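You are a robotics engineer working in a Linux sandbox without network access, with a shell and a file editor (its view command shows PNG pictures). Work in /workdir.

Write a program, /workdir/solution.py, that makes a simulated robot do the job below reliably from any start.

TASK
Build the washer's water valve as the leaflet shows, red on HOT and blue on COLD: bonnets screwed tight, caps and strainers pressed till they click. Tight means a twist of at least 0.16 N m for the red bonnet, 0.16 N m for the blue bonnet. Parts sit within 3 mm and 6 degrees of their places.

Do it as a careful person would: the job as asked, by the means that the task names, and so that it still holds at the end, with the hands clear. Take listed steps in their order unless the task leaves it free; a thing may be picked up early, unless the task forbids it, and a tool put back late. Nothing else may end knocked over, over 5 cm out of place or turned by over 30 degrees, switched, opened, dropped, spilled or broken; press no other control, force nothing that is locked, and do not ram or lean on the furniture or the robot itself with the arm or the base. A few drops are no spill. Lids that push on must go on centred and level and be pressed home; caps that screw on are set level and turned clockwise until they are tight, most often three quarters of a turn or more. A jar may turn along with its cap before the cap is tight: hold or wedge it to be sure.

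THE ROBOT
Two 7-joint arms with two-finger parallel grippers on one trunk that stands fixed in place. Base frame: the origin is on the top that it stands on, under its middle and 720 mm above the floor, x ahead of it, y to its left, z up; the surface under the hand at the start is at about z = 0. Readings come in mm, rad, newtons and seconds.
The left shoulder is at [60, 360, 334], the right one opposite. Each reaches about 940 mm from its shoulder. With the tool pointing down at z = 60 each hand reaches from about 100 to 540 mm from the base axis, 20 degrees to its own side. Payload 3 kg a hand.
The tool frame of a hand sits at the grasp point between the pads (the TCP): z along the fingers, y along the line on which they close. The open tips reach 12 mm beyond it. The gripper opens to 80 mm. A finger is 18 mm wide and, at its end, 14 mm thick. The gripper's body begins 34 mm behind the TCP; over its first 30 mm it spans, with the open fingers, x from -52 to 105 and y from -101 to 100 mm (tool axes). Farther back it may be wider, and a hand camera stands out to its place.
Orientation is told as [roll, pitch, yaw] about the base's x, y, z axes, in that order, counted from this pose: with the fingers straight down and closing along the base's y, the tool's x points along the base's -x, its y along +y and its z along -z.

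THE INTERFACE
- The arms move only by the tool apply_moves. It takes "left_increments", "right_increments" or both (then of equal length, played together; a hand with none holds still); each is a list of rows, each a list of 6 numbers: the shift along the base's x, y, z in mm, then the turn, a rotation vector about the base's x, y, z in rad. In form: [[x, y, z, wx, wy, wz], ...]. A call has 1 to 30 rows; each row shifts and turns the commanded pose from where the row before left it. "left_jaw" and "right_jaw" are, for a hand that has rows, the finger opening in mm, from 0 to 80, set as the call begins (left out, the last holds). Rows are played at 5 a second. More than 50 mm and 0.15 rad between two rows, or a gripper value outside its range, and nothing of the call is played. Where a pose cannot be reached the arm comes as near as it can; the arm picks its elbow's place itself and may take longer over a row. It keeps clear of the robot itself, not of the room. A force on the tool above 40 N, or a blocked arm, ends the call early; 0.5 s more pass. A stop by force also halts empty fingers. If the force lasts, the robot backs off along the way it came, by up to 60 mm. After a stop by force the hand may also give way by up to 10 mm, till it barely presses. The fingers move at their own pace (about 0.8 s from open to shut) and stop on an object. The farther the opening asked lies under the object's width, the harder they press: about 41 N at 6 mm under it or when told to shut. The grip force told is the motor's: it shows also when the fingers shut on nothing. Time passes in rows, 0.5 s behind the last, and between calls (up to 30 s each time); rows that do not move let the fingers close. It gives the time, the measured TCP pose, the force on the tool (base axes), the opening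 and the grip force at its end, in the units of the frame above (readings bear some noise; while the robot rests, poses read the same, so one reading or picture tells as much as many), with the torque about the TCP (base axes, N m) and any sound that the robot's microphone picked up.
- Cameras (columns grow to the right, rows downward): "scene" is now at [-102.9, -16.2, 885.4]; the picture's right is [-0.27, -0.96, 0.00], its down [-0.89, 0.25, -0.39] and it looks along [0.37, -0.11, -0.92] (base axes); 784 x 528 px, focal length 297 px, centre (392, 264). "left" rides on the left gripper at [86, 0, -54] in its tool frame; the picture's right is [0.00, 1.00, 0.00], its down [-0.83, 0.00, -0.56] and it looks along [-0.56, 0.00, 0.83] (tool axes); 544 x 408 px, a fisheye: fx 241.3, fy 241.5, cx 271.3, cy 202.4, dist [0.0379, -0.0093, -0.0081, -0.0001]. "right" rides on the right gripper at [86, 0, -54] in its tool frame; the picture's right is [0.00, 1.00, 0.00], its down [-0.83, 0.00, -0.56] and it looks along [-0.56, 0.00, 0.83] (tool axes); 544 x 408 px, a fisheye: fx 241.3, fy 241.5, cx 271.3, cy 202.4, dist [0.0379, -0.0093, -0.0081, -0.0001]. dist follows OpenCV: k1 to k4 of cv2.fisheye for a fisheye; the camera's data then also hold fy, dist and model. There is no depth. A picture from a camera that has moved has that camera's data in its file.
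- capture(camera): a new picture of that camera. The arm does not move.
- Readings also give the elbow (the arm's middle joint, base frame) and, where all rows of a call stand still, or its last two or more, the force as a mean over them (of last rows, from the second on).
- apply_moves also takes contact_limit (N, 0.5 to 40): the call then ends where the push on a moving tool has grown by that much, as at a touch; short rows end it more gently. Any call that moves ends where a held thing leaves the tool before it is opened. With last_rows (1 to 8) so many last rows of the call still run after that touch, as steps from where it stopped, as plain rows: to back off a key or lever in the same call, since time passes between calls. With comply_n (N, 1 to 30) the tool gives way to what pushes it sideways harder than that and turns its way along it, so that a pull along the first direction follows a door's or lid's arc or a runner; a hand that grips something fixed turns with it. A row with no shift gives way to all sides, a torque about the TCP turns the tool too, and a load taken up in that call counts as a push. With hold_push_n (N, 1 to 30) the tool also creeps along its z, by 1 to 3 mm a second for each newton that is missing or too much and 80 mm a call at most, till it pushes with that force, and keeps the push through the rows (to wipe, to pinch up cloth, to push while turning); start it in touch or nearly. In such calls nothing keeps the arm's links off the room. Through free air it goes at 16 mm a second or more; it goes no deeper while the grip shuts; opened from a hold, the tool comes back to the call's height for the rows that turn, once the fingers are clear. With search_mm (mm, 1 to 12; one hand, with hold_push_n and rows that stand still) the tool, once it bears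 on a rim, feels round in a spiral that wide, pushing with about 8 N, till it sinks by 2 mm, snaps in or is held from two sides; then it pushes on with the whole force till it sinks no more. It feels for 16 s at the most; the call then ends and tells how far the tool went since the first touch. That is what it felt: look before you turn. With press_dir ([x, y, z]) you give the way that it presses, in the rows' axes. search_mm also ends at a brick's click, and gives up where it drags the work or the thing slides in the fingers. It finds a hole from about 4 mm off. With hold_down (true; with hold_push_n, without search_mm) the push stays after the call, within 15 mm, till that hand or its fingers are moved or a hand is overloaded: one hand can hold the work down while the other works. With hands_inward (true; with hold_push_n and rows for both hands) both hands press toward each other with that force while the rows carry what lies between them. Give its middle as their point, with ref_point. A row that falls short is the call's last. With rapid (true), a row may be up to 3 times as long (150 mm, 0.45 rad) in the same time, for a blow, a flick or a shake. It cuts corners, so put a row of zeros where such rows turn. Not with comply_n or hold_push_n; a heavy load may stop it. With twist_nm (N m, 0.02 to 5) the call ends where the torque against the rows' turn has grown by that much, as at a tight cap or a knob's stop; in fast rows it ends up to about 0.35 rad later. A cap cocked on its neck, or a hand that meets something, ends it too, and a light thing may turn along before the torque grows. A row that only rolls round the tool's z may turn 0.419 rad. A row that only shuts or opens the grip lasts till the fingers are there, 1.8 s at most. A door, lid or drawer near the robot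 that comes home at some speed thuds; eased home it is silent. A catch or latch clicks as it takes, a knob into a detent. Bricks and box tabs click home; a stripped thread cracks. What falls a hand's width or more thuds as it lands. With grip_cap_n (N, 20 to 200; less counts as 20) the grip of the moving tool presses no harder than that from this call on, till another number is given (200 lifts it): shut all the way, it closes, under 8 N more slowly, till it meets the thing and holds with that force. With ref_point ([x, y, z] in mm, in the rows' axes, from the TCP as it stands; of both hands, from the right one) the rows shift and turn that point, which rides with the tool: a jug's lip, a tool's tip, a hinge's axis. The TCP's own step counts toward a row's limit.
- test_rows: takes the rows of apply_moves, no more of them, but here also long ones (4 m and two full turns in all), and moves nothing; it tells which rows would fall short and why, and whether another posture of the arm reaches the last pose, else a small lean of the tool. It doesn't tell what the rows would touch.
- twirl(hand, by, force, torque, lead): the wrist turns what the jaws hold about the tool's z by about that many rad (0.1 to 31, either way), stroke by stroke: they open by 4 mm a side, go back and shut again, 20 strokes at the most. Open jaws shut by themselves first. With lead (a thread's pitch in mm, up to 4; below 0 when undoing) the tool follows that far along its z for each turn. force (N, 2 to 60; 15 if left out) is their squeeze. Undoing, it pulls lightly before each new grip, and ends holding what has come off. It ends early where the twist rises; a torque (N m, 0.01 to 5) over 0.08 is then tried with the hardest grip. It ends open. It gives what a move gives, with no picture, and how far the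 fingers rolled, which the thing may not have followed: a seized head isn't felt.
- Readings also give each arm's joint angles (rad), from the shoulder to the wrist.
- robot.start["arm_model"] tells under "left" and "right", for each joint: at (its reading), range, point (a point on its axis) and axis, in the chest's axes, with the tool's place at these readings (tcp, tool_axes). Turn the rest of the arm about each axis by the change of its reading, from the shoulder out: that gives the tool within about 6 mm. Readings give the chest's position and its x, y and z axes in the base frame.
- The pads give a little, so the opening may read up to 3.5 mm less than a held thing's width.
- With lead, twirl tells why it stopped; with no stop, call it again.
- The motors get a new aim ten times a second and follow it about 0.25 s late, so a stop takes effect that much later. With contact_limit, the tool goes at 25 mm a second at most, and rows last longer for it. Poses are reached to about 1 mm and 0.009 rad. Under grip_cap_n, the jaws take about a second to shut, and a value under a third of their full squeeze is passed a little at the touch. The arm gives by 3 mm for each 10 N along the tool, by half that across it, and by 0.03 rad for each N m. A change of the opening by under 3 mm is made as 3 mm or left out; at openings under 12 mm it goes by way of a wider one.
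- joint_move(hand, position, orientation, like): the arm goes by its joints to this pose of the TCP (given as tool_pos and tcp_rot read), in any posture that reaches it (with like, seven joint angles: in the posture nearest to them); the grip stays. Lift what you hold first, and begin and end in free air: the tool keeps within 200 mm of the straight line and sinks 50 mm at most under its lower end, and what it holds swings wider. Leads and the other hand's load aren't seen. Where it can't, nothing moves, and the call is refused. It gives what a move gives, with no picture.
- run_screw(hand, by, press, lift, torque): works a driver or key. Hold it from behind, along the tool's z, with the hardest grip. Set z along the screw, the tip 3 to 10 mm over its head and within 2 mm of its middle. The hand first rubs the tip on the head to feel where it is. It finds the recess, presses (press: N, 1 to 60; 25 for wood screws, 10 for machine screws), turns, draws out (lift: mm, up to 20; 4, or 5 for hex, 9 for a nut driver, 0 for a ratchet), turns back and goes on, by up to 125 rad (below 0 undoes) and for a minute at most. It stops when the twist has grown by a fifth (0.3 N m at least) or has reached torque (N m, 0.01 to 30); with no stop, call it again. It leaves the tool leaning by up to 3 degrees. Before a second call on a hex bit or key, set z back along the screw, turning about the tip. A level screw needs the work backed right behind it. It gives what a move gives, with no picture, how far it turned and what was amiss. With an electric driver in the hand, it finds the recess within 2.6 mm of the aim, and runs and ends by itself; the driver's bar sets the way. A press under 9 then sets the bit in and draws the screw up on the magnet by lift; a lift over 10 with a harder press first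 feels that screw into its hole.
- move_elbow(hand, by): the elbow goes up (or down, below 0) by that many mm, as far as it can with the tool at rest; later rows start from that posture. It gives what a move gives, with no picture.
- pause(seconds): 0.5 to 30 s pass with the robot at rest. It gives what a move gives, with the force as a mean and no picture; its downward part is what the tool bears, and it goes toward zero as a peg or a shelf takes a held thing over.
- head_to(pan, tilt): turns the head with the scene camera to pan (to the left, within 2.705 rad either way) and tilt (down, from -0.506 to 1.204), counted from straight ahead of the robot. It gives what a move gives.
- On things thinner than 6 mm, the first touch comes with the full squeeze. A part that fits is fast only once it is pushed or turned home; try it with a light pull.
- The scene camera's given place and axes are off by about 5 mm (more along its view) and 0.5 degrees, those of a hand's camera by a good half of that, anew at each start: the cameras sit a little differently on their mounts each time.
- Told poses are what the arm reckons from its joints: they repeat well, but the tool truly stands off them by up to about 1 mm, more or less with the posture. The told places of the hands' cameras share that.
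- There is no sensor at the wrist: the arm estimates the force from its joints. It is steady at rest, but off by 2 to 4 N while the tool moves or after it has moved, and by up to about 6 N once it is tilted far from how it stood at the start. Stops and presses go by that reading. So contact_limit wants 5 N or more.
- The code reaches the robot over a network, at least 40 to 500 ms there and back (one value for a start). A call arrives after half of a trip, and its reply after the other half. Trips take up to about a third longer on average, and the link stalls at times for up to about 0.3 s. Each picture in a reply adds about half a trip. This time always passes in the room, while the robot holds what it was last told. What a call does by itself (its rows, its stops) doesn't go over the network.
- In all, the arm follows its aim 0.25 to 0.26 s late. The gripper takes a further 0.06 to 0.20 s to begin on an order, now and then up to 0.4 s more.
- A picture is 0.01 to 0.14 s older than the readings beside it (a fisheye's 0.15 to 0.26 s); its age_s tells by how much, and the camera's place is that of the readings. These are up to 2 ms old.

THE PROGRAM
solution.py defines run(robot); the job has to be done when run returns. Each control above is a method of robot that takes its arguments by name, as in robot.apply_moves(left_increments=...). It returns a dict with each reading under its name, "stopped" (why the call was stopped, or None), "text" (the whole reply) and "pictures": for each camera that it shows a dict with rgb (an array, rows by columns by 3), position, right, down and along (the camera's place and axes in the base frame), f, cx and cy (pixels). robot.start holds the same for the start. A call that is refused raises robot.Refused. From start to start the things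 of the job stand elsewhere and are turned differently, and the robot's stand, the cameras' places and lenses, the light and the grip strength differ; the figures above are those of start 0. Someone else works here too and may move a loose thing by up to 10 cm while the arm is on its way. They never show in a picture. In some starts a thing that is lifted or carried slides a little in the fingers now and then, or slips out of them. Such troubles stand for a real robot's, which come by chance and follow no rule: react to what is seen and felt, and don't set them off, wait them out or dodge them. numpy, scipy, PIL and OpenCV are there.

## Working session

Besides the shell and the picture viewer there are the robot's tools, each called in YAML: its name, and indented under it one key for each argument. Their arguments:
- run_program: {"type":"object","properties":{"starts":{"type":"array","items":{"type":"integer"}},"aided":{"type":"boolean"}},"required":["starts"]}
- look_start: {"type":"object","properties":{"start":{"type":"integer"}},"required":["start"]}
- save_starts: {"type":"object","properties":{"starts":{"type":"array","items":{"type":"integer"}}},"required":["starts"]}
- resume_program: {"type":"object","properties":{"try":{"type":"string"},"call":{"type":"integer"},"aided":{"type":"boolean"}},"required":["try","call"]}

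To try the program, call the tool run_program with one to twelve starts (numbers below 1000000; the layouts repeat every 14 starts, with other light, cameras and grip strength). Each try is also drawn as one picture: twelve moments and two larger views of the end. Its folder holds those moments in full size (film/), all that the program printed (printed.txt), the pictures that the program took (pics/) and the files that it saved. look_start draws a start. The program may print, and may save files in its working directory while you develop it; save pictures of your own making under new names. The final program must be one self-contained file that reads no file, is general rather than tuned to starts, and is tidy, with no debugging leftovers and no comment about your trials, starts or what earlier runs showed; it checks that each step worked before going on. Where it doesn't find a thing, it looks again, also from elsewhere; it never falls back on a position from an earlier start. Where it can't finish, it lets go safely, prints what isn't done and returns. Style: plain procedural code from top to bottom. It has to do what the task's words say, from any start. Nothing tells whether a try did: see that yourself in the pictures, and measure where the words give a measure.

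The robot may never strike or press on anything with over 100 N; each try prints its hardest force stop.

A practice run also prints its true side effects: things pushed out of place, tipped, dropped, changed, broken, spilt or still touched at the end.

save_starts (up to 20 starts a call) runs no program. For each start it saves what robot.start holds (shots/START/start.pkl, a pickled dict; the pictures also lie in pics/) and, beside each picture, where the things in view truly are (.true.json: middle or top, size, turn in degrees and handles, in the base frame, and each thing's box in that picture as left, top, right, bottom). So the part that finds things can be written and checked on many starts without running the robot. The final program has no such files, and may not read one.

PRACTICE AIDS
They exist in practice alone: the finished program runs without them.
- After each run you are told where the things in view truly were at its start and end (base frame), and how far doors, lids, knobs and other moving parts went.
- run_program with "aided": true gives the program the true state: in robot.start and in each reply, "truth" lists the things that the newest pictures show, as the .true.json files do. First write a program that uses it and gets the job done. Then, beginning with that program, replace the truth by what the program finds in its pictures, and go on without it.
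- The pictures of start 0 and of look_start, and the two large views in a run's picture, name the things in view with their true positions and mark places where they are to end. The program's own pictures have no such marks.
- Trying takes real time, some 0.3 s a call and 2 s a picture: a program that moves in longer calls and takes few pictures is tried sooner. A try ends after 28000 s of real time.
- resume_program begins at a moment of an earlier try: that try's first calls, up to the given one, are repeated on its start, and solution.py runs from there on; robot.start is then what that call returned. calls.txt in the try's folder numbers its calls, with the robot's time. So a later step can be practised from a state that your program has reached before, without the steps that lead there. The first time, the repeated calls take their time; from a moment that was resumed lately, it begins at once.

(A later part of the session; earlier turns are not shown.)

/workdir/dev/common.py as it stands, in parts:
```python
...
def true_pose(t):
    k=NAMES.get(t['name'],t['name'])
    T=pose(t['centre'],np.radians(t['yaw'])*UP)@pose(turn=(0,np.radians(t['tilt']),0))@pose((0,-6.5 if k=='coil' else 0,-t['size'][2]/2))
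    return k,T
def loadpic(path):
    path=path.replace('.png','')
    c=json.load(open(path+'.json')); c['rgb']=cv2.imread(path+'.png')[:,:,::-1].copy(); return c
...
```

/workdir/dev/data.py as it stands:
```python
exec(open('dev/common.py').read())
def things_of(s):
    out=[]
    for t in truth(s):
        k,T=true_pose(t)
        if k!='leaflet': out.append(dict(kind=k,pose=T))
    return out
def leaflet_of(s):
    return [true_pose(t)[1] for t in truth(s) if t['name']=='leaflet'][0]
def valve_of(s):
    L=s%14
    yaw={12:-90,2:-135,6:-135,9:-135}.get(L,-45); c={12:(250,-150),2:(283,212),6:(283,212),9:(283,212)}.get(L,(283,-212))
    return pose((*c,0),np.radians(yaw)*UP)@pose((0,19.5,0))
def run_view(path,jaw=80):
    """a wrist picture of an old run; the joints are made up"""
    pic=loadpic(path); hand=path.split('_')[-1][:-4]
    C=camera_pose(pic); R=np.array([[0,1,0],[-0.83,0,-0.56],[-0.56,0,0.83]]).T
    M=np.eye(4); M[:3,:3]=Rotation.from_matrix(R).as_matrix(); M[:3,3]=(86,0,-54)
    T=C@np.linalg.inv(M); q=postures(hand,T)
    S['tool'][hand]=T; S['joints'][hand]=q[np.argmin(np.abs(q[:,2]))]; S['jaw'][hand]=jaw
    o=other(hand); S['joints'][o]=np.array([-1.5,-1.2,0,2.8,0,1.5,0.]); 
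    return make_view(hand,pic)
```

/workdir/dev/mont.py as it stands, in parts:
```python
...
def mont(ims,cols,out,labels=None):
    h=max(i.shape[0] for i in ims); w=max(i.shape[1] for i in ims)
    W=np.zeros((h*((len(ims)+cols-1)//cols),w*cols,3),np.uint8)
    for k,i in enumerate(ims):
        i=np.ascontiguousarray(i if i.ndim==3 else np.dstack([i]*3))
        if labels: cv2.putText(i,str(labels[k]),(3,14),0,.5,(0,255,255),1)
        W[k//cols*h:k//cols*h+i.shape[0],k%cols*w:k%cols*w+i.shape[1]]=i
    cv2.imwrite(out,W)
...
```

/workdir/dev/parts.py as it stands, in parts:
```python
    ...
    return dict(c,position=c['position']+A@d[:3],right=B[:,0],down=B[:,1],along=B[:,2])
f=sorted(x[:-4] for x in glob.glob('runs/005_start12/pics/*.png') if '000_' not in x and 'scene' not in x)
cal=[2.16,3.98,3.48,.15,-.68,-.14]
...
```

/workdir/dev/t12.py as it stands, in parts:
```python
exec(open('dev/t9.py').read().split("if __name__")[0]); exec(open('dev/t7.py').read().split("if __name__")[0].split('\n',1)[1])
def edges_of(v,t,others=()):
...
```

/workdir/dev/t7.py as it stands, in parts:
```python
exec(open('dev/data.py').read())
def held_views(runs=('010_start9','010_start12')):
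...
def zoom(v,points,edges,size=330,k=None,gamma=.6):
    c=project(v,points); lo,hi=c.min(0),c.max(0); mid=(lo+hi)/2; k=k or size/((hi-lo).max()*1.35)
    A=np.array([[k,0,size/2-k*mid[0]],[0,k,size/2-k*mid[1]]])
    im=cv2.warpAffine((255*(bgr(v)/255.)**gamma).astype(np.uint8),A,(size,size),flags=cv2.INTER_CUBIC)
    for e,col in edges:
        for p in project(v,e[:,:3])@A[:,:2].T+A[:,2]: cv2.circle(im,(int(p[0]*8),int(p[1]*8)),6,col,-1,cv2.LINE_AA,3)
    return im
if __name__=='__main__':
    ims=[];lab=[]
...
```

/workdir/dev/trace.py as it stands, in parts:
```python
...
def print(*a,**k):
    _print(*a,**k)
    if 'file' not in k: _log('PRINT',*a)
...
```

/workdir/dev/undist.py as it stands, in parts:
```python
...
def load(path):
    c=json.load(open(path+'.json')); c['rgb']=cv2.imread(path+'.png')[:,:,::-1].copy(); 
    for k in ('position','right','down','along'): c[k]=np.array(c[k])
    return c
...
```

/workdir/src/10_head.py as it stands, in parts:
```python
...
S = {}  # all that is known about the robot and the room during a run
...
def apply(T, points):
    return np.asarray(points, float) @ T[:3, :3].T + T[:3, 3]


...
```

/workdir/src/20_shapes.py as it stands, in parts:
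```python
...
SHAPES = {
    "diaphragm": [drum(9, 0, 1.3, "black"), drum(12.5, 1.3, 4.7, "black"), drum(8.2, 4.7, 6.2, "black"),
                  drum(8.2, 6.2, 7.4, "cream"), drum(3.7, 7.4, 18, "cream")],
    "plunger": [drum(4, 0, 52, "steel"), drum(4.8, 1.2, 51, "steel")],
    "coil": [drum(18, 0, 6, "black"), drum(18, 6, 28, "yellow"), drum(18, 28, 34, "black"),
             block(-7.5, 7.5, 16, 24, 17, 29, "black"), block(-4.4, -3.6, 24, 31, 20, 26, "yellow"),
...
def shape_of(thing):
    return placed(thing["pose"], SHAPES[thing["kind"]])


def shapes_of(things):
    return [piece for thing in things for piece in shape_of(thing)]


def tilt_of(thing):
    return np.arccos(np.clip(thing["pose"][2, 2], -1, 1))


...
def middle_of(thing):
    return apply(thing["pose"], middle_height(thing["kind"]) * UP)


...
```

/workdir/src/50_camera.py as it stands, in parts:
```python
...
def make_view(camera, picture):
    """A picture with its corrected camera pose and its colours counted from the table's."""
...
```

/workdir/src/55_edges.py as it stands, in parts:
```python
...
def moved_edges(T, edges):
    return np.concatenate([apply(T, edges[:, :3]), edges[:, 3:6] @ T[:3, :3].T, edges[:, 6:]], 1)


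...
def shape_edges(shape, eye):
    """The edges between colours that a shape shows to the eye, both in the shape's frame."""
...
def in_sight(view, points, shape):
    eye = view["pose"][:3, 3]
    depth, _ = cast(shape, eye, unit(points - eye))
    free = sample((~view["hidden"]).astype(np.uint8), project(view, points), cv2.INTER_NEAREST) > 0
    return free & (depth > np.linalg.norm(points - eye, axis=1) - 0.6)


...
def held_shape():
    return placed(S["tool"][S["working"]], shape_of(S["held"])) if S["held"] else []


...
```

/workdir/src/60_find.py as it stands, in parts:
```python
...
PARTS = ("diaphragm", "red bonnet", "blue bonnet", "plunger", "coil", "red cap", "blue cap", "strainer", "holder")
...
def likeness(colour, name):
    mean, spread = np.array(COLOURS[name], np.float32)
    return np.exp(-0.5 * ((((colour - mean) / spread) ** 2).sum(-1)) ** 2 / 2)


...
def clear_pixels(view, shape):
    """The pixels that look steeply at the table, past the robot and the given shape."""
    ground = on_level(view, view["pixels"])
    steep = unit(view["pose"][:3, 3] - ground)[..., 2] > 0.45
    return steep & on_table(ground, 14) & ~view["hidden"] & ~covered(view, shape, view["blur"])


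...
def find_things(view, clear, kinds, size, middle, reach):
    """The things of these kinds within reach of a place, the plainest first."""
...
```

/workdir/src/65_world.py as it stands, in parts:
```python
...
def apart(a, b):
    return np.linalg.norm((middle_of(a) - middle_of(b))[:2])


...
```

run_program:
  starts: [100,101,110,112]
  aided: true

```text
start 100: the program ran to its end; ended at 1501 s after 568 calls; force stops 0; side effects: none; picture: runs/012_start100/film.png
truly, at the start (base frame, mm): black diaphragm middle [334.0, 119.0, 9.0], turned -174.0 degrees; solenoid coil middle [543.0, 276.0, 17.0], turned -162.0 degrees; black diaphragm middle [58.0, -131.0, 9.0], turned -154.0 degrees; solenoid coil middle [205.0, 384.0, 17.0], turned -105.0 degrees; red bonnet middle [260.0, -11.0, 16.0], turned 98.0 degrees; red coil cap middle [623.0, 438.0, 13.0], turned -123.0 degrees; inlet strainer middle [485.0, 402.0, 14.0], turned -129.0 degrees; blue bonnet middle [373.0, 351.0, 16.0], turned 176.0 degrees; blue coil cap middle [155.0, -58.0, 13.0], turned 15.0 degrees; inlet strainer middle [328.0, 18.0, 14.0], turned -25.0 degrees; leaflet middle [600.0, 59.0, 133.0], turned -140.0 degrees
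truly, at the end (base frame, mm): solenoid coil middle [543.0, 276.0, 17.0], turned -162.0 degrees; black diaphragm middle [267.0, 172.0, 52.0], turned -141.0 degrees; solenoid coil middle [205.0, 384.0, 17.0], turned -105.0 degrees; red bonnet middle [324.0, 228.0, 72.0], turned 13.0 degrees; red coil cap middle [623.0, 438.0, 13.0], turned -123.0 degrees; inlet strainer middle [485.0, 402.0, 14.0], turned -129.0 degrees; blue bonnet middle [405.0, 150.0, 30.0], turned 45.0 degrees; blue coil cap middle [155.0, -58.0, 13.0], turned 15.0 degrees; inlet strainer middle [328.0, 18.0, 14.0], turned -25.0 degrees; leaflet middle [600.0, 59.0, 133.0], turned -140.0 degrees; plunger holder middle [133.0, 109.0, 11.0], turned -151.0 degrees
the blue bonnet does not come to hand; trying again
the blue bonnet does not come to hand; trying again
no free way for the right arm; trying again
no free way for the right arm; trying again
the blue bonnet does not come to hand; trying again
the fingers shut beside the blue bonnet; trying again
the fingers shut beside the blue bonnet; trying again
Stopped: the blue bonnet could not be fitted.
Not done: bonnet on the blue side, plunger on the red side, plunger on the blue side, coil on the red side, coil on the blue side, cap on the red side, cap on the blue side, strainer on the red side, strainer on the blue side

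start 101: the program ran to its end; ended at 1289 s after 516 calls; force stops 0; side effects: none; picture: runs/012_start101/film.png
truly, at the start (base frame, mm): black diaphragm middle [295.0, 10.0, 9.0], turned 167.0 degrees; steel plunger middle [462.0, -249.0, 32.0], turned -12.0 degrees; solenoid coil middle [183.0, 0.0, 17.0], turned 175.0 degrees; black diaphragm middle [350.0, -365.0, 9.0], turned -18.0 degrees; steel plunger middle [517.0, -260.0, 32.0], turned -12.0 degrees; solenoid coil middle [635.0, -428.0, 17.0], turned 180.0 degrees; red bonnet middle [530.0, -519.0, 16.0], turned -38.0 degrees; red coil cap middle [155.0, -138.0, 13.0], turned -91.0 degrees; inlet strainer middle [141.0, -265.0, 14.0], turned 69.0 degrees; blue bonnet middle [44.0, -162.0, 16.0], turned -149.0 degrees; blue coil cap middle [269.0, -553.0, 13.0], turned 74.0 degrees; inlet strainer middle [422.0, -311.0, 14.0], turned -113.0 degrees; leaflet middle [603.0, -57.0, 133.0], turned -32.0 degrees; plunger holder middle [489.0, -255.0, 11.0], turned -12.0 degrees
truly, at the end (base frame, mm): black diaphragm middle [267.0, -171.0, 52.0], turned 167.0 degrees; steel plunger middle [462.0, -249.0, 32.0], turned -12.0 degrees; solenoid coil middle [183.0, 0.0, 17.0], turned 175.0 degrees; black diaphragm middle [324.0, -228.0, 52.0], turned -16.0 degrees; steel plunger middle [517.0, -260.0, 32.0], turned -12.0 degrees; solenoid coil middle [635.0, -428.0, 17.0], turned 180.0 degrees; red bonnet middle [530.0, -519.0, 16.0], turned -38.0 degrees; red coil cap middle [155.0, -138.0, 13.0], turned -91.0 degrees; inlet strainer middle [141.0, -265.0, 14.0], turned 69.0 degrees; blue bonnet middle [44.0, -162.0, 16.0], turned -149.0 degrees; blue coil cap middle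 [269.0, -553.0, 13.0], turned 74.0 degrees; inlet strainer middle [422.0, -311.0, 14.0], turned -113.0 degrees; plunger holder middle [489.0, -255.0, 11.0], turned -12.0 degrees; leaflet middle [603.0, -57.0, 133.0], turned -32.0 degrees
the red bonnet does not come to hand; trying again
the red bonnet does not come to hand; trying again
the red bonnet does not come to hand; trying again
the red bonnet does not come to hand; trying again
the red bonnet does not come to hand; trying again
the red bonnet does not come to hand; trying again
the red bonnet does not come to hand; trying again
Stopped: the red bonnet could not be fitted.
Not done: bonnet on the red side, bonnet on the blue side, plunger on the red side, plunger on the blue side, coil on the red side, coil on the blue side, cap on the red side, cap on the blue side, strainer on the red side, strainer on the blue side

start 110: the program ran to its end; ended at 1117 s after 482 calls; force stops 0; side effects: none; picture: runs/012_start110/film.png
truly, at the start (base frame, mm): black diaphragm middle [395.0, 37.0, 9.0], turned -114.0 degrees; steel plunger middle [233.0, -312.0, 32.0], turned -77.0 degrees; solenoid coil middle [157.0, -9.0, 17.0], turned -21.0 degrees; black diaphragm middle [452.0, -470.0, 9.0], turned 64.0 degrees; steel plunger middle [246.0, -366.0, 32.0], turned -77.0 degrees; solenoid coil middle [405.0, -397.0, 17.0], turned 3.0 degrees; red bonnet middle [247.0, -512.0, 16.0], turned -123.0 degrees; red coil cap middle [351.0, -199.0, 13.0], turned 110.0 degrees; inlet strainer middle [367.0, 198.0, 14.0], turned -136.0 degrees; blue bonnet middle [177.0, 145.0, 16.0], turned -66.0 degrees; blue coil cap middle [129.0, -226.0, 13.0], turned 161.0 degrees; inlet strainer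 middle [99.0, -157.0, 14.0], turned -60.0 degrees; leaflet middle [561.0, -112.0, 133.0], turned -96.0 degrees; plunger holder middle [240.0, -339.0, 11.0], turned -77.0 degrees
truly, at the end (base frame, mm): black diaphragm middle [267.0, -110.0, 52.0], turned -146.0 degrees; steel plunger middle [233.0, -312.0, 32.0], turned -77.0 degrees; solenoid coil middle [157.0, -9.0, 17.0], turned -21.0 degrees; black diaphragm middle [268.0, -190.0, 52.0], turned 76.0 degrees; steel plunger middle [246.0, -366.0, 32.0], turned -77.0 degrees; solenoid coil middle [405.0, -397.0, 17.0], turned 3.0 degrees; red bonnet middle [298.0, -323.0, 30.0], turned -13.0 degrees; red coil cap middle [351.0, -199.0, 13.0], turned 110.0 degrees; inlet strainer middle [367.0, 198.0, 14.0], turned -136.0 degrees; blue bonnet middle [177.0, 145.0, 16.0], turned -66.0 degrees; blue coil cap middle [129.0, -226.0, 13.0], turned 161.0 degrees; inlet strainer middle [99.0, -157.0, 14.0], turned -60.0 degrees; plunger holder middle [240.0, -339.0, 11.0], turned -77.0 degrees; leaflet middle [561.0, -112.0, 133.0], turned -96.0 degrees
the diaphragm slipped out of the fingers; trying again
the diaphragm slipped out of the fingers; trying again
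the fingers shut beside the red bonnet; trying again
the fingers shut beside the red bonnet; trying again
the fingers shut beside the red bonnet; trying again
the fingers shut beside the red bonnet; trying again
the fingers shut beside the red bonnet; trying again
the red bonnet does not come to hand; trying again
the red bonnet does not come to hand; trying again
Stopped: the red bonnet could not be fitted.
Not done: bonnet on the red side, bonnet on the blue side, plunger on the red side, plunger on the blue side, coil on the red side, coil on the blue side, cap on the red side, cap on the blue side, strainer on the red side, strainer on the blue side

start 112: the program ran to its end; ended at 1424 s after 480 calls; force stops 0; side effects: none; picture: runs/012_start112/film.png
truly, at the start (base frame, mm): black diaphragm middle [291.0, 64.0, 9.0], turned 116.0 degrees; steel plunger middle [439.0, -285.0, 32.0], turned -71.0 degrees; solenoid coil middle [64.0, 111.0, 17.0], turned 143.0 degrees; black diaphragm middle [557.0, -402.0, 9.0], turned 101.0 degrees; steel plunger middle [457.0, -338.0, 32.0], turned -71.0 degrees; solenoid coil middle [500.0, -190.0, 17.0], turned 43.0 degrees; red bonnet middle [433.0, -474.0, 16.0], turned 176.0 degrees; red coil cap middle [-51.0, -156.0, 13.0], turned -168.0 degrees; inlet strainer middle [409.0, -188.0, 14.0], turned 11.0 degrees; blue bonnet middle [404.0, -53.0, 16.0], turned 71.0 degrees; blue coil cap middle [282.0, -372.0, 13.0], turned -149.0 degrees; inlet strainer middle [542.0, -455.0, 14.0], turned -135.0 degrees; leaflet middle [568.0, 10.0, 133.0], turned -49.0 degrees; plunger holder middle [448.0, -312.0, 11.0], turned -71.0 degrees
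truly, at the end (base frame, mm): black diaphragm middle [267.0, -171.0, 52.0], turned 117.0 degrees; steel plunger middle [439.0, -285.0, 32.0], turned -71.0 degrees; solenoid coil middle [64.0, 111.0, 17.0], turned 143.0 degrees; black diaphragm middle [324.0, -227.0, 52.0], turned 134.0 degrees; steel plunger middle [457.0, -338.0, 32.0], turned -71.0 degrees; solenoid coil middle [500.0, -190.0, 17.0], turned 43.0 degrees; red bonnet middle [433.0, -474.0, 16.0], turned 176.0 degrees; red coil cap middle [-51.0, -156.0, 13.0], turned -168.0 degrees; inlet strainer middle [409.0, -188.0, 14.0], turned 11.0 degrees; blue bonnet middle [404.0, -53.0, 16.0], turned 71.0 degrees; blue coil cap middle [282.0, -372.0, 13.0], turned -149.0 degrees; inlet strainer middle [542.0, -455.0, 14.0], turned -135.0 degrees; plunger holder middle [448.0, -312.0, 11.0], turned -71.0 degrees; leaflet middle [568.0, 10.0, 133.0], turned -49.0 degrees
the red bonnet does not come to hand; trying again
the red bonnet does not come to hand; trying again
the red bonnet does not come to hand; trying again
the red bonnet does not come to hand; trying again
the red bonnet does not come to hand; trying again
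the red bonnet does not come to hand; trying again
the red bonnet does not come to hand; trying again
Stopped: the red bonnet could not be fitted.
Not done: bonnet on the red side, bonnet on the blue side, plunger on the red side, plunger on the blue side, coil on the red side, coil on the blue side, cap on the red side, cap on the blue side, strainer on the red side, strainer on the blue side
```

```bash
cd /workdir; cut -c1-260 runs/012_start112/log.txt | head -60; echo; cat /tmp/p1 /tmp/p2 | grep -c '!!!'
```

```text
[ 20   45s] calibrate 3 [-0.8  2.   8.1] [ 294.8 -200.1    0. ] -45.35 0.87
[ 35   80s] calibrate 4 [ 0.3  1.9 -2.8] [ 294.7 -199.7    0. ] -45.13 0.89
[ 35   80s] survey 52s [('coil', [501.0, -192.0], 13), ('coil', [66.0, 110.0], 11), ('red cap', [-47.0, -161.0], 11), ('strainer', [543.0, -451.0], 14), ('diaphragm', [557.0, -396.0], 14), ('blue cap', [281.0, -375.0], 3), ('red bonnet', [432.0, -479.0], 14), 
[ 35   80s] install diaphragm red
[ 35   80s]   pick diaphragm left [291.5  63.2  20.5] lean -0.00 tilt 0.00
[ 39  116s]     fit diaphragm moved [-0.4  0.8  0.1] [ 0. -0. -0.] share 0.76 true-est [ 1.2 -0.4 -0.1] tilt 0 yaw 116.0 est yaw -0 tilt 0
[ 43  127s]   picked w 6.8
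[ 43  127s]   fit_part diaphragm red 0
[ 46  131s]     fit diaphragm moved [-0.1 -0.3 -1.2] [0. 0. 0.] share 0.88 true-est [ 1.   0.9 -0.9] tilt 2 yaw 117.0 est yaw 0 tilt 0
[ 46  131s]     valve [ 0.1 -0.5  0.2] [-0.1 -0.1  0. ] 0.90
[ 48  135s]     lower [ 0.1 -0.1  0.4]
[ 53  142s]     fit diaphragm moved [-0.2  0.3  2. ] [-0.3 -0.1 -0. ] share 0.63 true-est [ 0.4 -0.  -2. ] tilt 0 yaw 117.0 est yaw -45 tilt 0
[ 53  142s] install diaphragm blue
[ 53  142s]   pick diaphragm right [ 556.6 -396.    20.5] lean -0.00 tilt 0.00
[ 60  162s]     fit diaphragm moved [ 0.3 -0.3  0.1] [ 0. -0. -0.] share 0.77 true-est [ 1.2  0.3 -0.1] tilt 0 yaw 101.0 est yaw -0 tilt 0
[ 64  175s]   picked w 6.8
[ 64  175s]   put right 0.00
[ 69  183s]     fit diaphragm moved [-0.2 -0.5 -0.8] [ 0.  -0.2  0. ] share 1.00 true-est [0.9 0.5 0.1] tilt 1 yaw 130.0 est yaw 30 tilt 0
[ 71  188s]     lower [-0.1 -0.1  0.5]
[ 76  196s]   was put [311.8 -49.5  95.7] cpu 4s
[ 76  196s]   pick diaphragm left [312.4 -49.5  20.5] lean -0.00 tilt 0.00
[ 83  213s]     fit diaphragm moved [-0.6 -0.   0.1] [ 0. -0. -0.] share 0.80 true-est [ 1.2 -0.2 -0.1] tilt 0 yaw 130.0 est yaw -0 tilt 0
[ 87  225s]   picked w 6.8
[ 87  225s]   fit_part diaphragm blue 0
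[ 91  230s]     fit diaphragm moved [-0.3 -0.9 -0.8] [ 0.  -0.4  0. ] share 1.00 true-est [ 1.1  0.7 -0.6] tilt 0 yaw 134.0 est yaw -0 tilt 0
[ 91  230s]     valve [-0.1 -0.4 -0.2] [-0.1  0.  -0. ] 0.85
[ 93  234s]     lower [-0.1  0.6  0.7]
[ 98  241s]     fit diaphragm moved [-0.5  0.1  0.5] [-0.1 -0.3 -0. ] share 0.64 true-est [ 1.3  0.7 -0.5] tilt 0 yaw 134.0 est yaw -45 tilt 0
[ 98  241s] install red bonnet red
[ 98  241s]   pick red bonnet right [ 418.7 -477.2   17.1] lean -0.40 tilt 1.87
[104  263s]   NOT AS PLANNED w 80.0
[104  263s]   pick red bonnet right [ 487.5 -486.3   17.1] lean -0.40 tilt 1.87
[108  277s]   NOT AS PLANNED w 80.0
[108  277s]   pick red bonnet right [ 429.5 -452.3   17.1] lean -0.40 tilt 1.87
[112  291s]   NOT AS PLANNED w 80.0
[112  291s]   pick red bonnet right [ 475.2 -501.6   17.1] lean -0.40 tilt 1.87
[116  303s]   NOT AS PLANNED w 80.0
[116  303s]   pick red bonnet right [ 420.5 -468.7   17.1] lean -0.40 tilt 1.87
[119  313s]   NOT AS PLANNED w 80.0
[119  313s]   pick red bonnet right [ 488.9 -470.1   17.1] lean -0.40 tilt 1.87
[123  324s]   NOT AS PLANNED w 80.0
[123  324s]   pick red bonnet right [ 422.  -467.4   17.1] lean -0.40 tilt 1.87
[127  337s]   NOT AS PLANNED w 80.0
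[127  337s]   pick red bonnet right [ 488.4 -472.4   17.1] lean -0.40 tilt 1.87
[131  348s]   NOT AS PLANNED w 80.0
[131  348s]   pick red bonnet right [ 421.3 -467.8   17.1] lean -0.40 tilt 1.87
[135  361s]   NOT AS PLANNED w 80.0
[135  361s]   pick red bonnet right [ 488.6 -471.8   17.1] lean -0.40 tilt 1.87
[139  372s]   NOT AS PLANNED w 80.0
[139  372s]   pick red bonnet right [ 421.  -469.4   17.1] lean -0.40 tilt 1.87
[143  384s]   NOT AS PLANNED w 80.0
[143  384s]   pick red bonnet right [ 486.1 -491.1   17.1] lean -0.40 tilt 1.87
[146  393s]   NOT AS PLANNED w 80.0
[146  393s]   pick red bonnet right [ 421.1 -475.8   17.1] lean -0.40 tilt 1.87
[149  401s]   NOT AS PLANNED w 80.0
[149  401s]   pick red bonnet right [ 486.5 -463.4   17.1] lean -0.40 tilt 1.87
[153  415s]   NOT AS PLANNED w 80.0
[153  415s] PRINT the red bonnet does not come to hand; trying again
[153  415s] RECOVER
[156  420s]   pick red bonnet right [ 419.2 -476.6   17.1] lean -0.40 tilt 1.87

0
```

```bash
cd /workdir && cut -c1-230 runs/012_start110/log.txt | sed -n 3,75p
```

```text
[ 41   85s] survey 53s [('coil', [408.0, -400.0], 13), ('diaphragm', [458.0, -468.0], 14), ('strainer', [368.0, 198.0], 12), ('red bonnet', [261.0, -508.0], 27), ('blue bonnet', [176.0, 148.0], 10), ('diaphragm', [395.0, 37.0], 4)
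[ 41   85s] install diaphragm red
[ 41   85s]   pick diaphragm left [395.4  36.8  20.5] lean -0.00 tilt 0.00
[ 44  118s]     fit diaphragm moved [-0.2 -0.5  0.1] [ 0. -0.  0.] share 0.86 true-est [ 0.  -0.6 -0.1] tilt 0 yaw -114.0 est yaw 0 tilt 0
[ 48  128s]      apply_moves {} [394.8  38.   95.8] F [0.6, -0.9, -0.6] w 0.0 stopped in row 6 (left hand): the held thing left the tool {"left joints allow a turn about the tool's z of": [2.618, -4.712]}
[ 48  128s] PRINT the diaphragm slipped out of the fingers; trying again
[ 48  128s] RECOVER
[ 51  131s]   pick diaphragm left [394.2  39.   20.5] lean -0.00 tilt 0.00
[ 54  136s]     fit diaphragm moved [0.5 0.3 0.1] [ 0. -0. -0.] share 0.79 true-est [-1.  -1.  -0.1] tilt 0 yaw -116.0 est yaw -0 tilt 0
[ 58  144s]      apply_moves {} [393.9  40.2  69.9] F [0.5, -0.7, -0.6] w 0.0 stopped in row 4 (left hand): the held thing left the tool {"left joints allow a turn about the tool's z of": [2.618, -4.712]}
[ 58  144s] PRINT the diaphragm slipped out of the fingers; trying again
[ 58  144s] RECOVER
[ 62  149s]   pick diaphragm left [393.2  41.   20.5] lean -0.00 tilt 0.00
[ 65  154s]     fit diaphragm moved [0.7 0.6 0.1] [ 0. -0. -0.] share 0.81 true-est [-0.3 -1.  -0.1] tilt 0 yaw -116.0 est yaw -0 tilt 0
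[ 69  164s]   picked w 6.5
[ 69  164s]   fit_part diaphragm red 2
[ 74  171s]     fit diaphragm moved [-0.5 -0.6 -1.5] [ 0.  -0.3  0. ] share 0.82 true-est [-0.6 -0.1 -1.4] tilt 1 yaw -146.0 est yaw -30 tilt 0
[ 74  171s]     valve [-0.3  0.1  0.3] [-0.2  0.1 -0. ] 0.89
[ 76  174s]     lower [ 0.3 -0.1  1.1]
[ 81  181s]     fit diaphragm moved [-0.2  0.4  2.5] [-0.3 -0.2 -0. ] share 0.54 true-est [-1.7 -1.  -2.5] tilt 0 yaw -146.0 est yaw -90 tilt 0
[ 81  181s] install diaphragm blue
[ 81  181s]   pick diaphragm right [ 458.  -468.1   20.5] lean -0.00 tilt 0.00
[ 86  194s]     fit diaphragm moved [-0.2 -0.1  0.1] [ 0.  0. -0.] share 0.82 true-est [ 0.1 -0.3 -0.1] tilt 0 yaw 64.0 est yaw -0 tilt 0
[ 90  204s]   picked w 6.5
[ 90  204s]   put right 0.00
[ 95  217s]     fit diaphragm moved [-0.3  0.5 -1.3] [-0.  -0.1  0. ] share 0.95 true-est [-0.  -1.2 -1.3] tilt 0 yaw 81.0 est yaw 15 tilt 0
[ 97  222s]     lower [0.3 0.2 1.2]
[102  228s]   was put [356.  -38.5  96.3] cpu 4s
[102  228s]   pick diaphragm left [358.2 -38.5  20.5] lean -0.00 tilt 0.00
[109  244s]     fit diaphragm moved [ 0.3 -0.2  0.1] [-0.  0. -0.] share 0.82 true-est [-0.1 -0.9 -0.1] tilt 0 yaw 81.0 est yaw -0 tilt 0
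[113  254s]   picked w 6.5
[113  254s]   fit_part diaphragm blue 0
[117  258s]     fit diaphragm moved [-0.3  0.2 -0.5] [-0.  -0.1 -0. ] share 0.91 true-est [ 0.7 -0.3 -0.8] tilt 0 yaw 76.0 est yaw -0 tilt 0
[117  258s]     valve [0.  0.2 0.1] [0.1 0.  0. ] 0.87
[119  262s]     lower [-0.1 -0.2  1.2]
[124  268s]     fit diaphragm moved [-0.1 -0.5  2.4] [0.3 0.1 0. ] share 0.59 true-est [ 0.5 -0.8 -2.4] tilt 0 yaw 76.0 est yaw -90 tilt 0
[124  268s] install red bonnet red
[124  268s]   pick red bonnet right [ 261.4 -507.6   42. ] lean -0.00 tilt 0.00
[131  292s]   NOT AS PLANNED w 79.8
[131  292s]   pick red bonnet right [ 242.  -521.2   17.3] lean 0.80 tilt 1.87
[136  308s]     fit red bonnet moved [-0.9  0.1  0. ] [-0.   0.   0.4] share 0.90 true-est [-1.2 -0.8 -0.2] tilt 107 yaw -123.0 est yaw -123 tilt 107
[140  318s]   picked w 14.8
[140  318s]   put right 0.27
[145  333s]     fit red bonnet moved [-1.  -0.5 -0.2] [ 0.1 -0.9 -0. ] share 0.75 true-est [-0.3 -0.2 -0.3] tilt 15 yaw -15.0 est yaw 165 tilt 15
[147  340s]     lower [0.4 0.4 0.8]
[152  346s]   was put [ 327.6 -331.5  122. ] cpu 13s
[152  346s]   pick red bonnet left [ 322.9 -330.1   42. ] lean -0.00 tilt 0.00
[159  366s]   NOT AS PLANNED w 80.1
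[159  366s]   pick red bonnet left [ 348.3 -331.6   14.5] lean -0.00 tilt 1.87
[162  373s]     fit red bonnet moved [ 0.6  1.9 -0. ] [-0. -0. -5.] share 0.55 true-est [-12.2  -0.7  13.8] tilt 0 yaw -15.0 est yaw -5 tilt 107
[165  382s] PRINT the fingers shut beside the red bonnet; trying again
[165  382s] RECOVER
[169  388s]   pick red bonnet left [ 318.3 -326.1   42. ] lean -0.00 tilt 0.00
[172  393s]   NOT AS PLANNED w 79.8
[172  393s]   pick red bonnet left [ 342.  -330.9   14.5] lean -0.00 tilt 1.87
[175  398s]   NOT AS PLANNED w 79.8
[175  398s]   pick red bonnet left [ 318.2 -327.1   42. ] lean -0.00 tilt 0.00
[178  404s]   NOT AS PLANNED w 79.8
[178  404s]   pick red bonnet left [ 341.6 -329.7   14.5] lean -0.00 tilt 1.87
[181  409s]   NOT AS PLANNED w 79.8
[181  409s]   pick red bonnet left [ 317.9 -327.5   42. ] lean -0.00 tilt 0.00
[184  414s]   NOT AS PLANNED w 79.8
[184  414s]   pick red bonnet left [ 341.6 -329.6   14.5] lean -0.00 tilt 1.87
[187  420s]   NOT AS PLANNED w 79.8
[187  420s]   pick red bonnet left [ 317.6 -327.3   42. ] lean -0.00 tilt 0.00
[190  426s]   NOT AS PLANNED w 79.8
[190  426s]   pick red bonnet left [ 341.6 -330.6   14.5] lean -0.00 tilt 1.87
[193  432s]     fit red bonnet moved [ 0.5 -0.3 -0. ] [-0.   0.  -3.7] share 0.39 true-est [-13.    0.7  13.8] tilt 0 yaw -18.0 est yaw -4 tilt 107
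[196  442s] PRINT the fingers shut beside the red bonnet; trying again
[196  442s] RECOVER
[200  447s]   pick red bonnet left [ 313.1 -326.9   42. ] lean -0.00 tilt 0.00
[203  452s]   NOT AS PLANNED w 79.6
[203  452s]   pick red bonnet left [ 337.2 -328.1   14.5] lean -0.00 tilt 1.87
```

```bash
cd /workdir && cat > dev/replay.py <<'E'
exec(open('dev/data.py').read())
exec(open('dev/t7.py').read().split("if __name__")[0].split('\n',1)[1])
import functools,copy
@functools.lru_cache(None)
def looks(run): return pickle.load(open(glob.glob(f'runs/{run}*')[0]+'/looks.pkl','rb'))
def replay(run,call,exact=False):
    L=[l for l in looks(run) if l['call']<=call][-1]; d=glob.glob(f'runs/{run}*')[0]
    S.clear(); S.update(copy.deepcopy(L)); k=[i for i,l in enumerate(looks(run)) if l is L][0]
    p=[p for p in sorted(glob.glob(d+'/pics/*.png')) if '/000_' not in p][k]
    return make_view(L['camera'],loadpic(p))
def true_things():
    out=[]
    for t in S['truth']:
        k,T=true_pose(t)
        if k!='leaflet': out.append(dict(kind=k,pose=T))
    return out
def edges_of(v,t,others=()):
    e=moved_edges(t['pose'],shape_edges(SHAPES[t['kind']],apply(np.linalg.inv(t['pose']),v['pose'][:3,3]))); return e[in_sight(v,e[:,:3],shapes_of([t,*others]))]
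def std_clear(view):
    leaflet = [(T, half + 7, is_round, colour) for T, half, is_round, colour in shape_of(S["leaflet"])]
    return clear_pixels(view, shapes_of(S["fixed"]) + leaflet + held_shape())
E
cat > dev/t13.py <<'E'
exec(open('dev/replay.py').read())
ims=[];lab=[]
for run,call,kind in (('012_start112',104,'red bonnet'),('012_start112',108,'red bonnet'),('012_start112',112,'red bonnet'),('012_start110',159,'red bonnet'),('012_start110',162,'red bonnet'),('012_start101',130,'red bonnet'),('012_start100',260,'blue bonnet'),('012_start100',500,'blue bonnet')):
    v=replay(run,call); t=[t for t in true_things() if t['kind']==kind]
    if not t: continue
    t=t[0]; clear=std_clear(v); F=find_things(v,clear,PARTS,42,middle_of(t),50)
    E=[(edges_of(v,f),(0,255,0)) for f in F]
    print(run,call,[(f['kind'],round(tilt_of(f),1),round(f['fit'],2),round(f['gain']),round(apart(f,t))) for f in F])
    pts=middle_of(t)+45*np.array([[1,1,0],[-1,1,0],[1,-1,0],[-1,-1,0]])*.8
    ims.append(zoom(v,pts,E,300,gamma=.8)); lab.append(f'{run[4:]} {call}')
    w=dict(v,rgb=255*np.dstack([likeness(v['colour'],kind.split()[0]),likeness(v['colour'],'steel'),likeness(v['colour'],'table')])*(.4+.6*clear[...,None])); ims.append(zoom(w,pts,[],300,gamma=1)); lab.append('')
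mont(ims,4,'a.png',lab)
E
python3 dev/t13.py
```

```text
012_start112 104 [('red bonnet', np.float64(1.9), np.float32(0.66), 2151, 44), ('strainer', np.float64(1.3), np.float32(0.25), 160, 15)]
012_start112 108 [('red bonnet', np.float64(1.9), np.float32(0.64), 2219, 14)]
012_start112 112 [('red bonnet', np.float64(1.9), np.float32(0.58), 1973, 38), ('strainer', np.float64(0.0), np.float32(0.4), 287, 19)]
012_start110 159 [('red bonnet', np.float64(1.9), np.float32(0.7), 1511, 13)]
012_start110 162 [('red bonnet', np.float64(1.9), np.float32(0.63), 1341, 13)]
012_start101 130 [('red bonnet', np.float64(1.9), np.float32(0.63), 2098, 44)]
012_start100 260 [('blue bonnet', np.float64(1.9), np.float32(0.7), 2251, 43)]
012_start100 500 [('blue bonnet', np.float64(1.9), np.float32(0.41), 1324, 14)]
```

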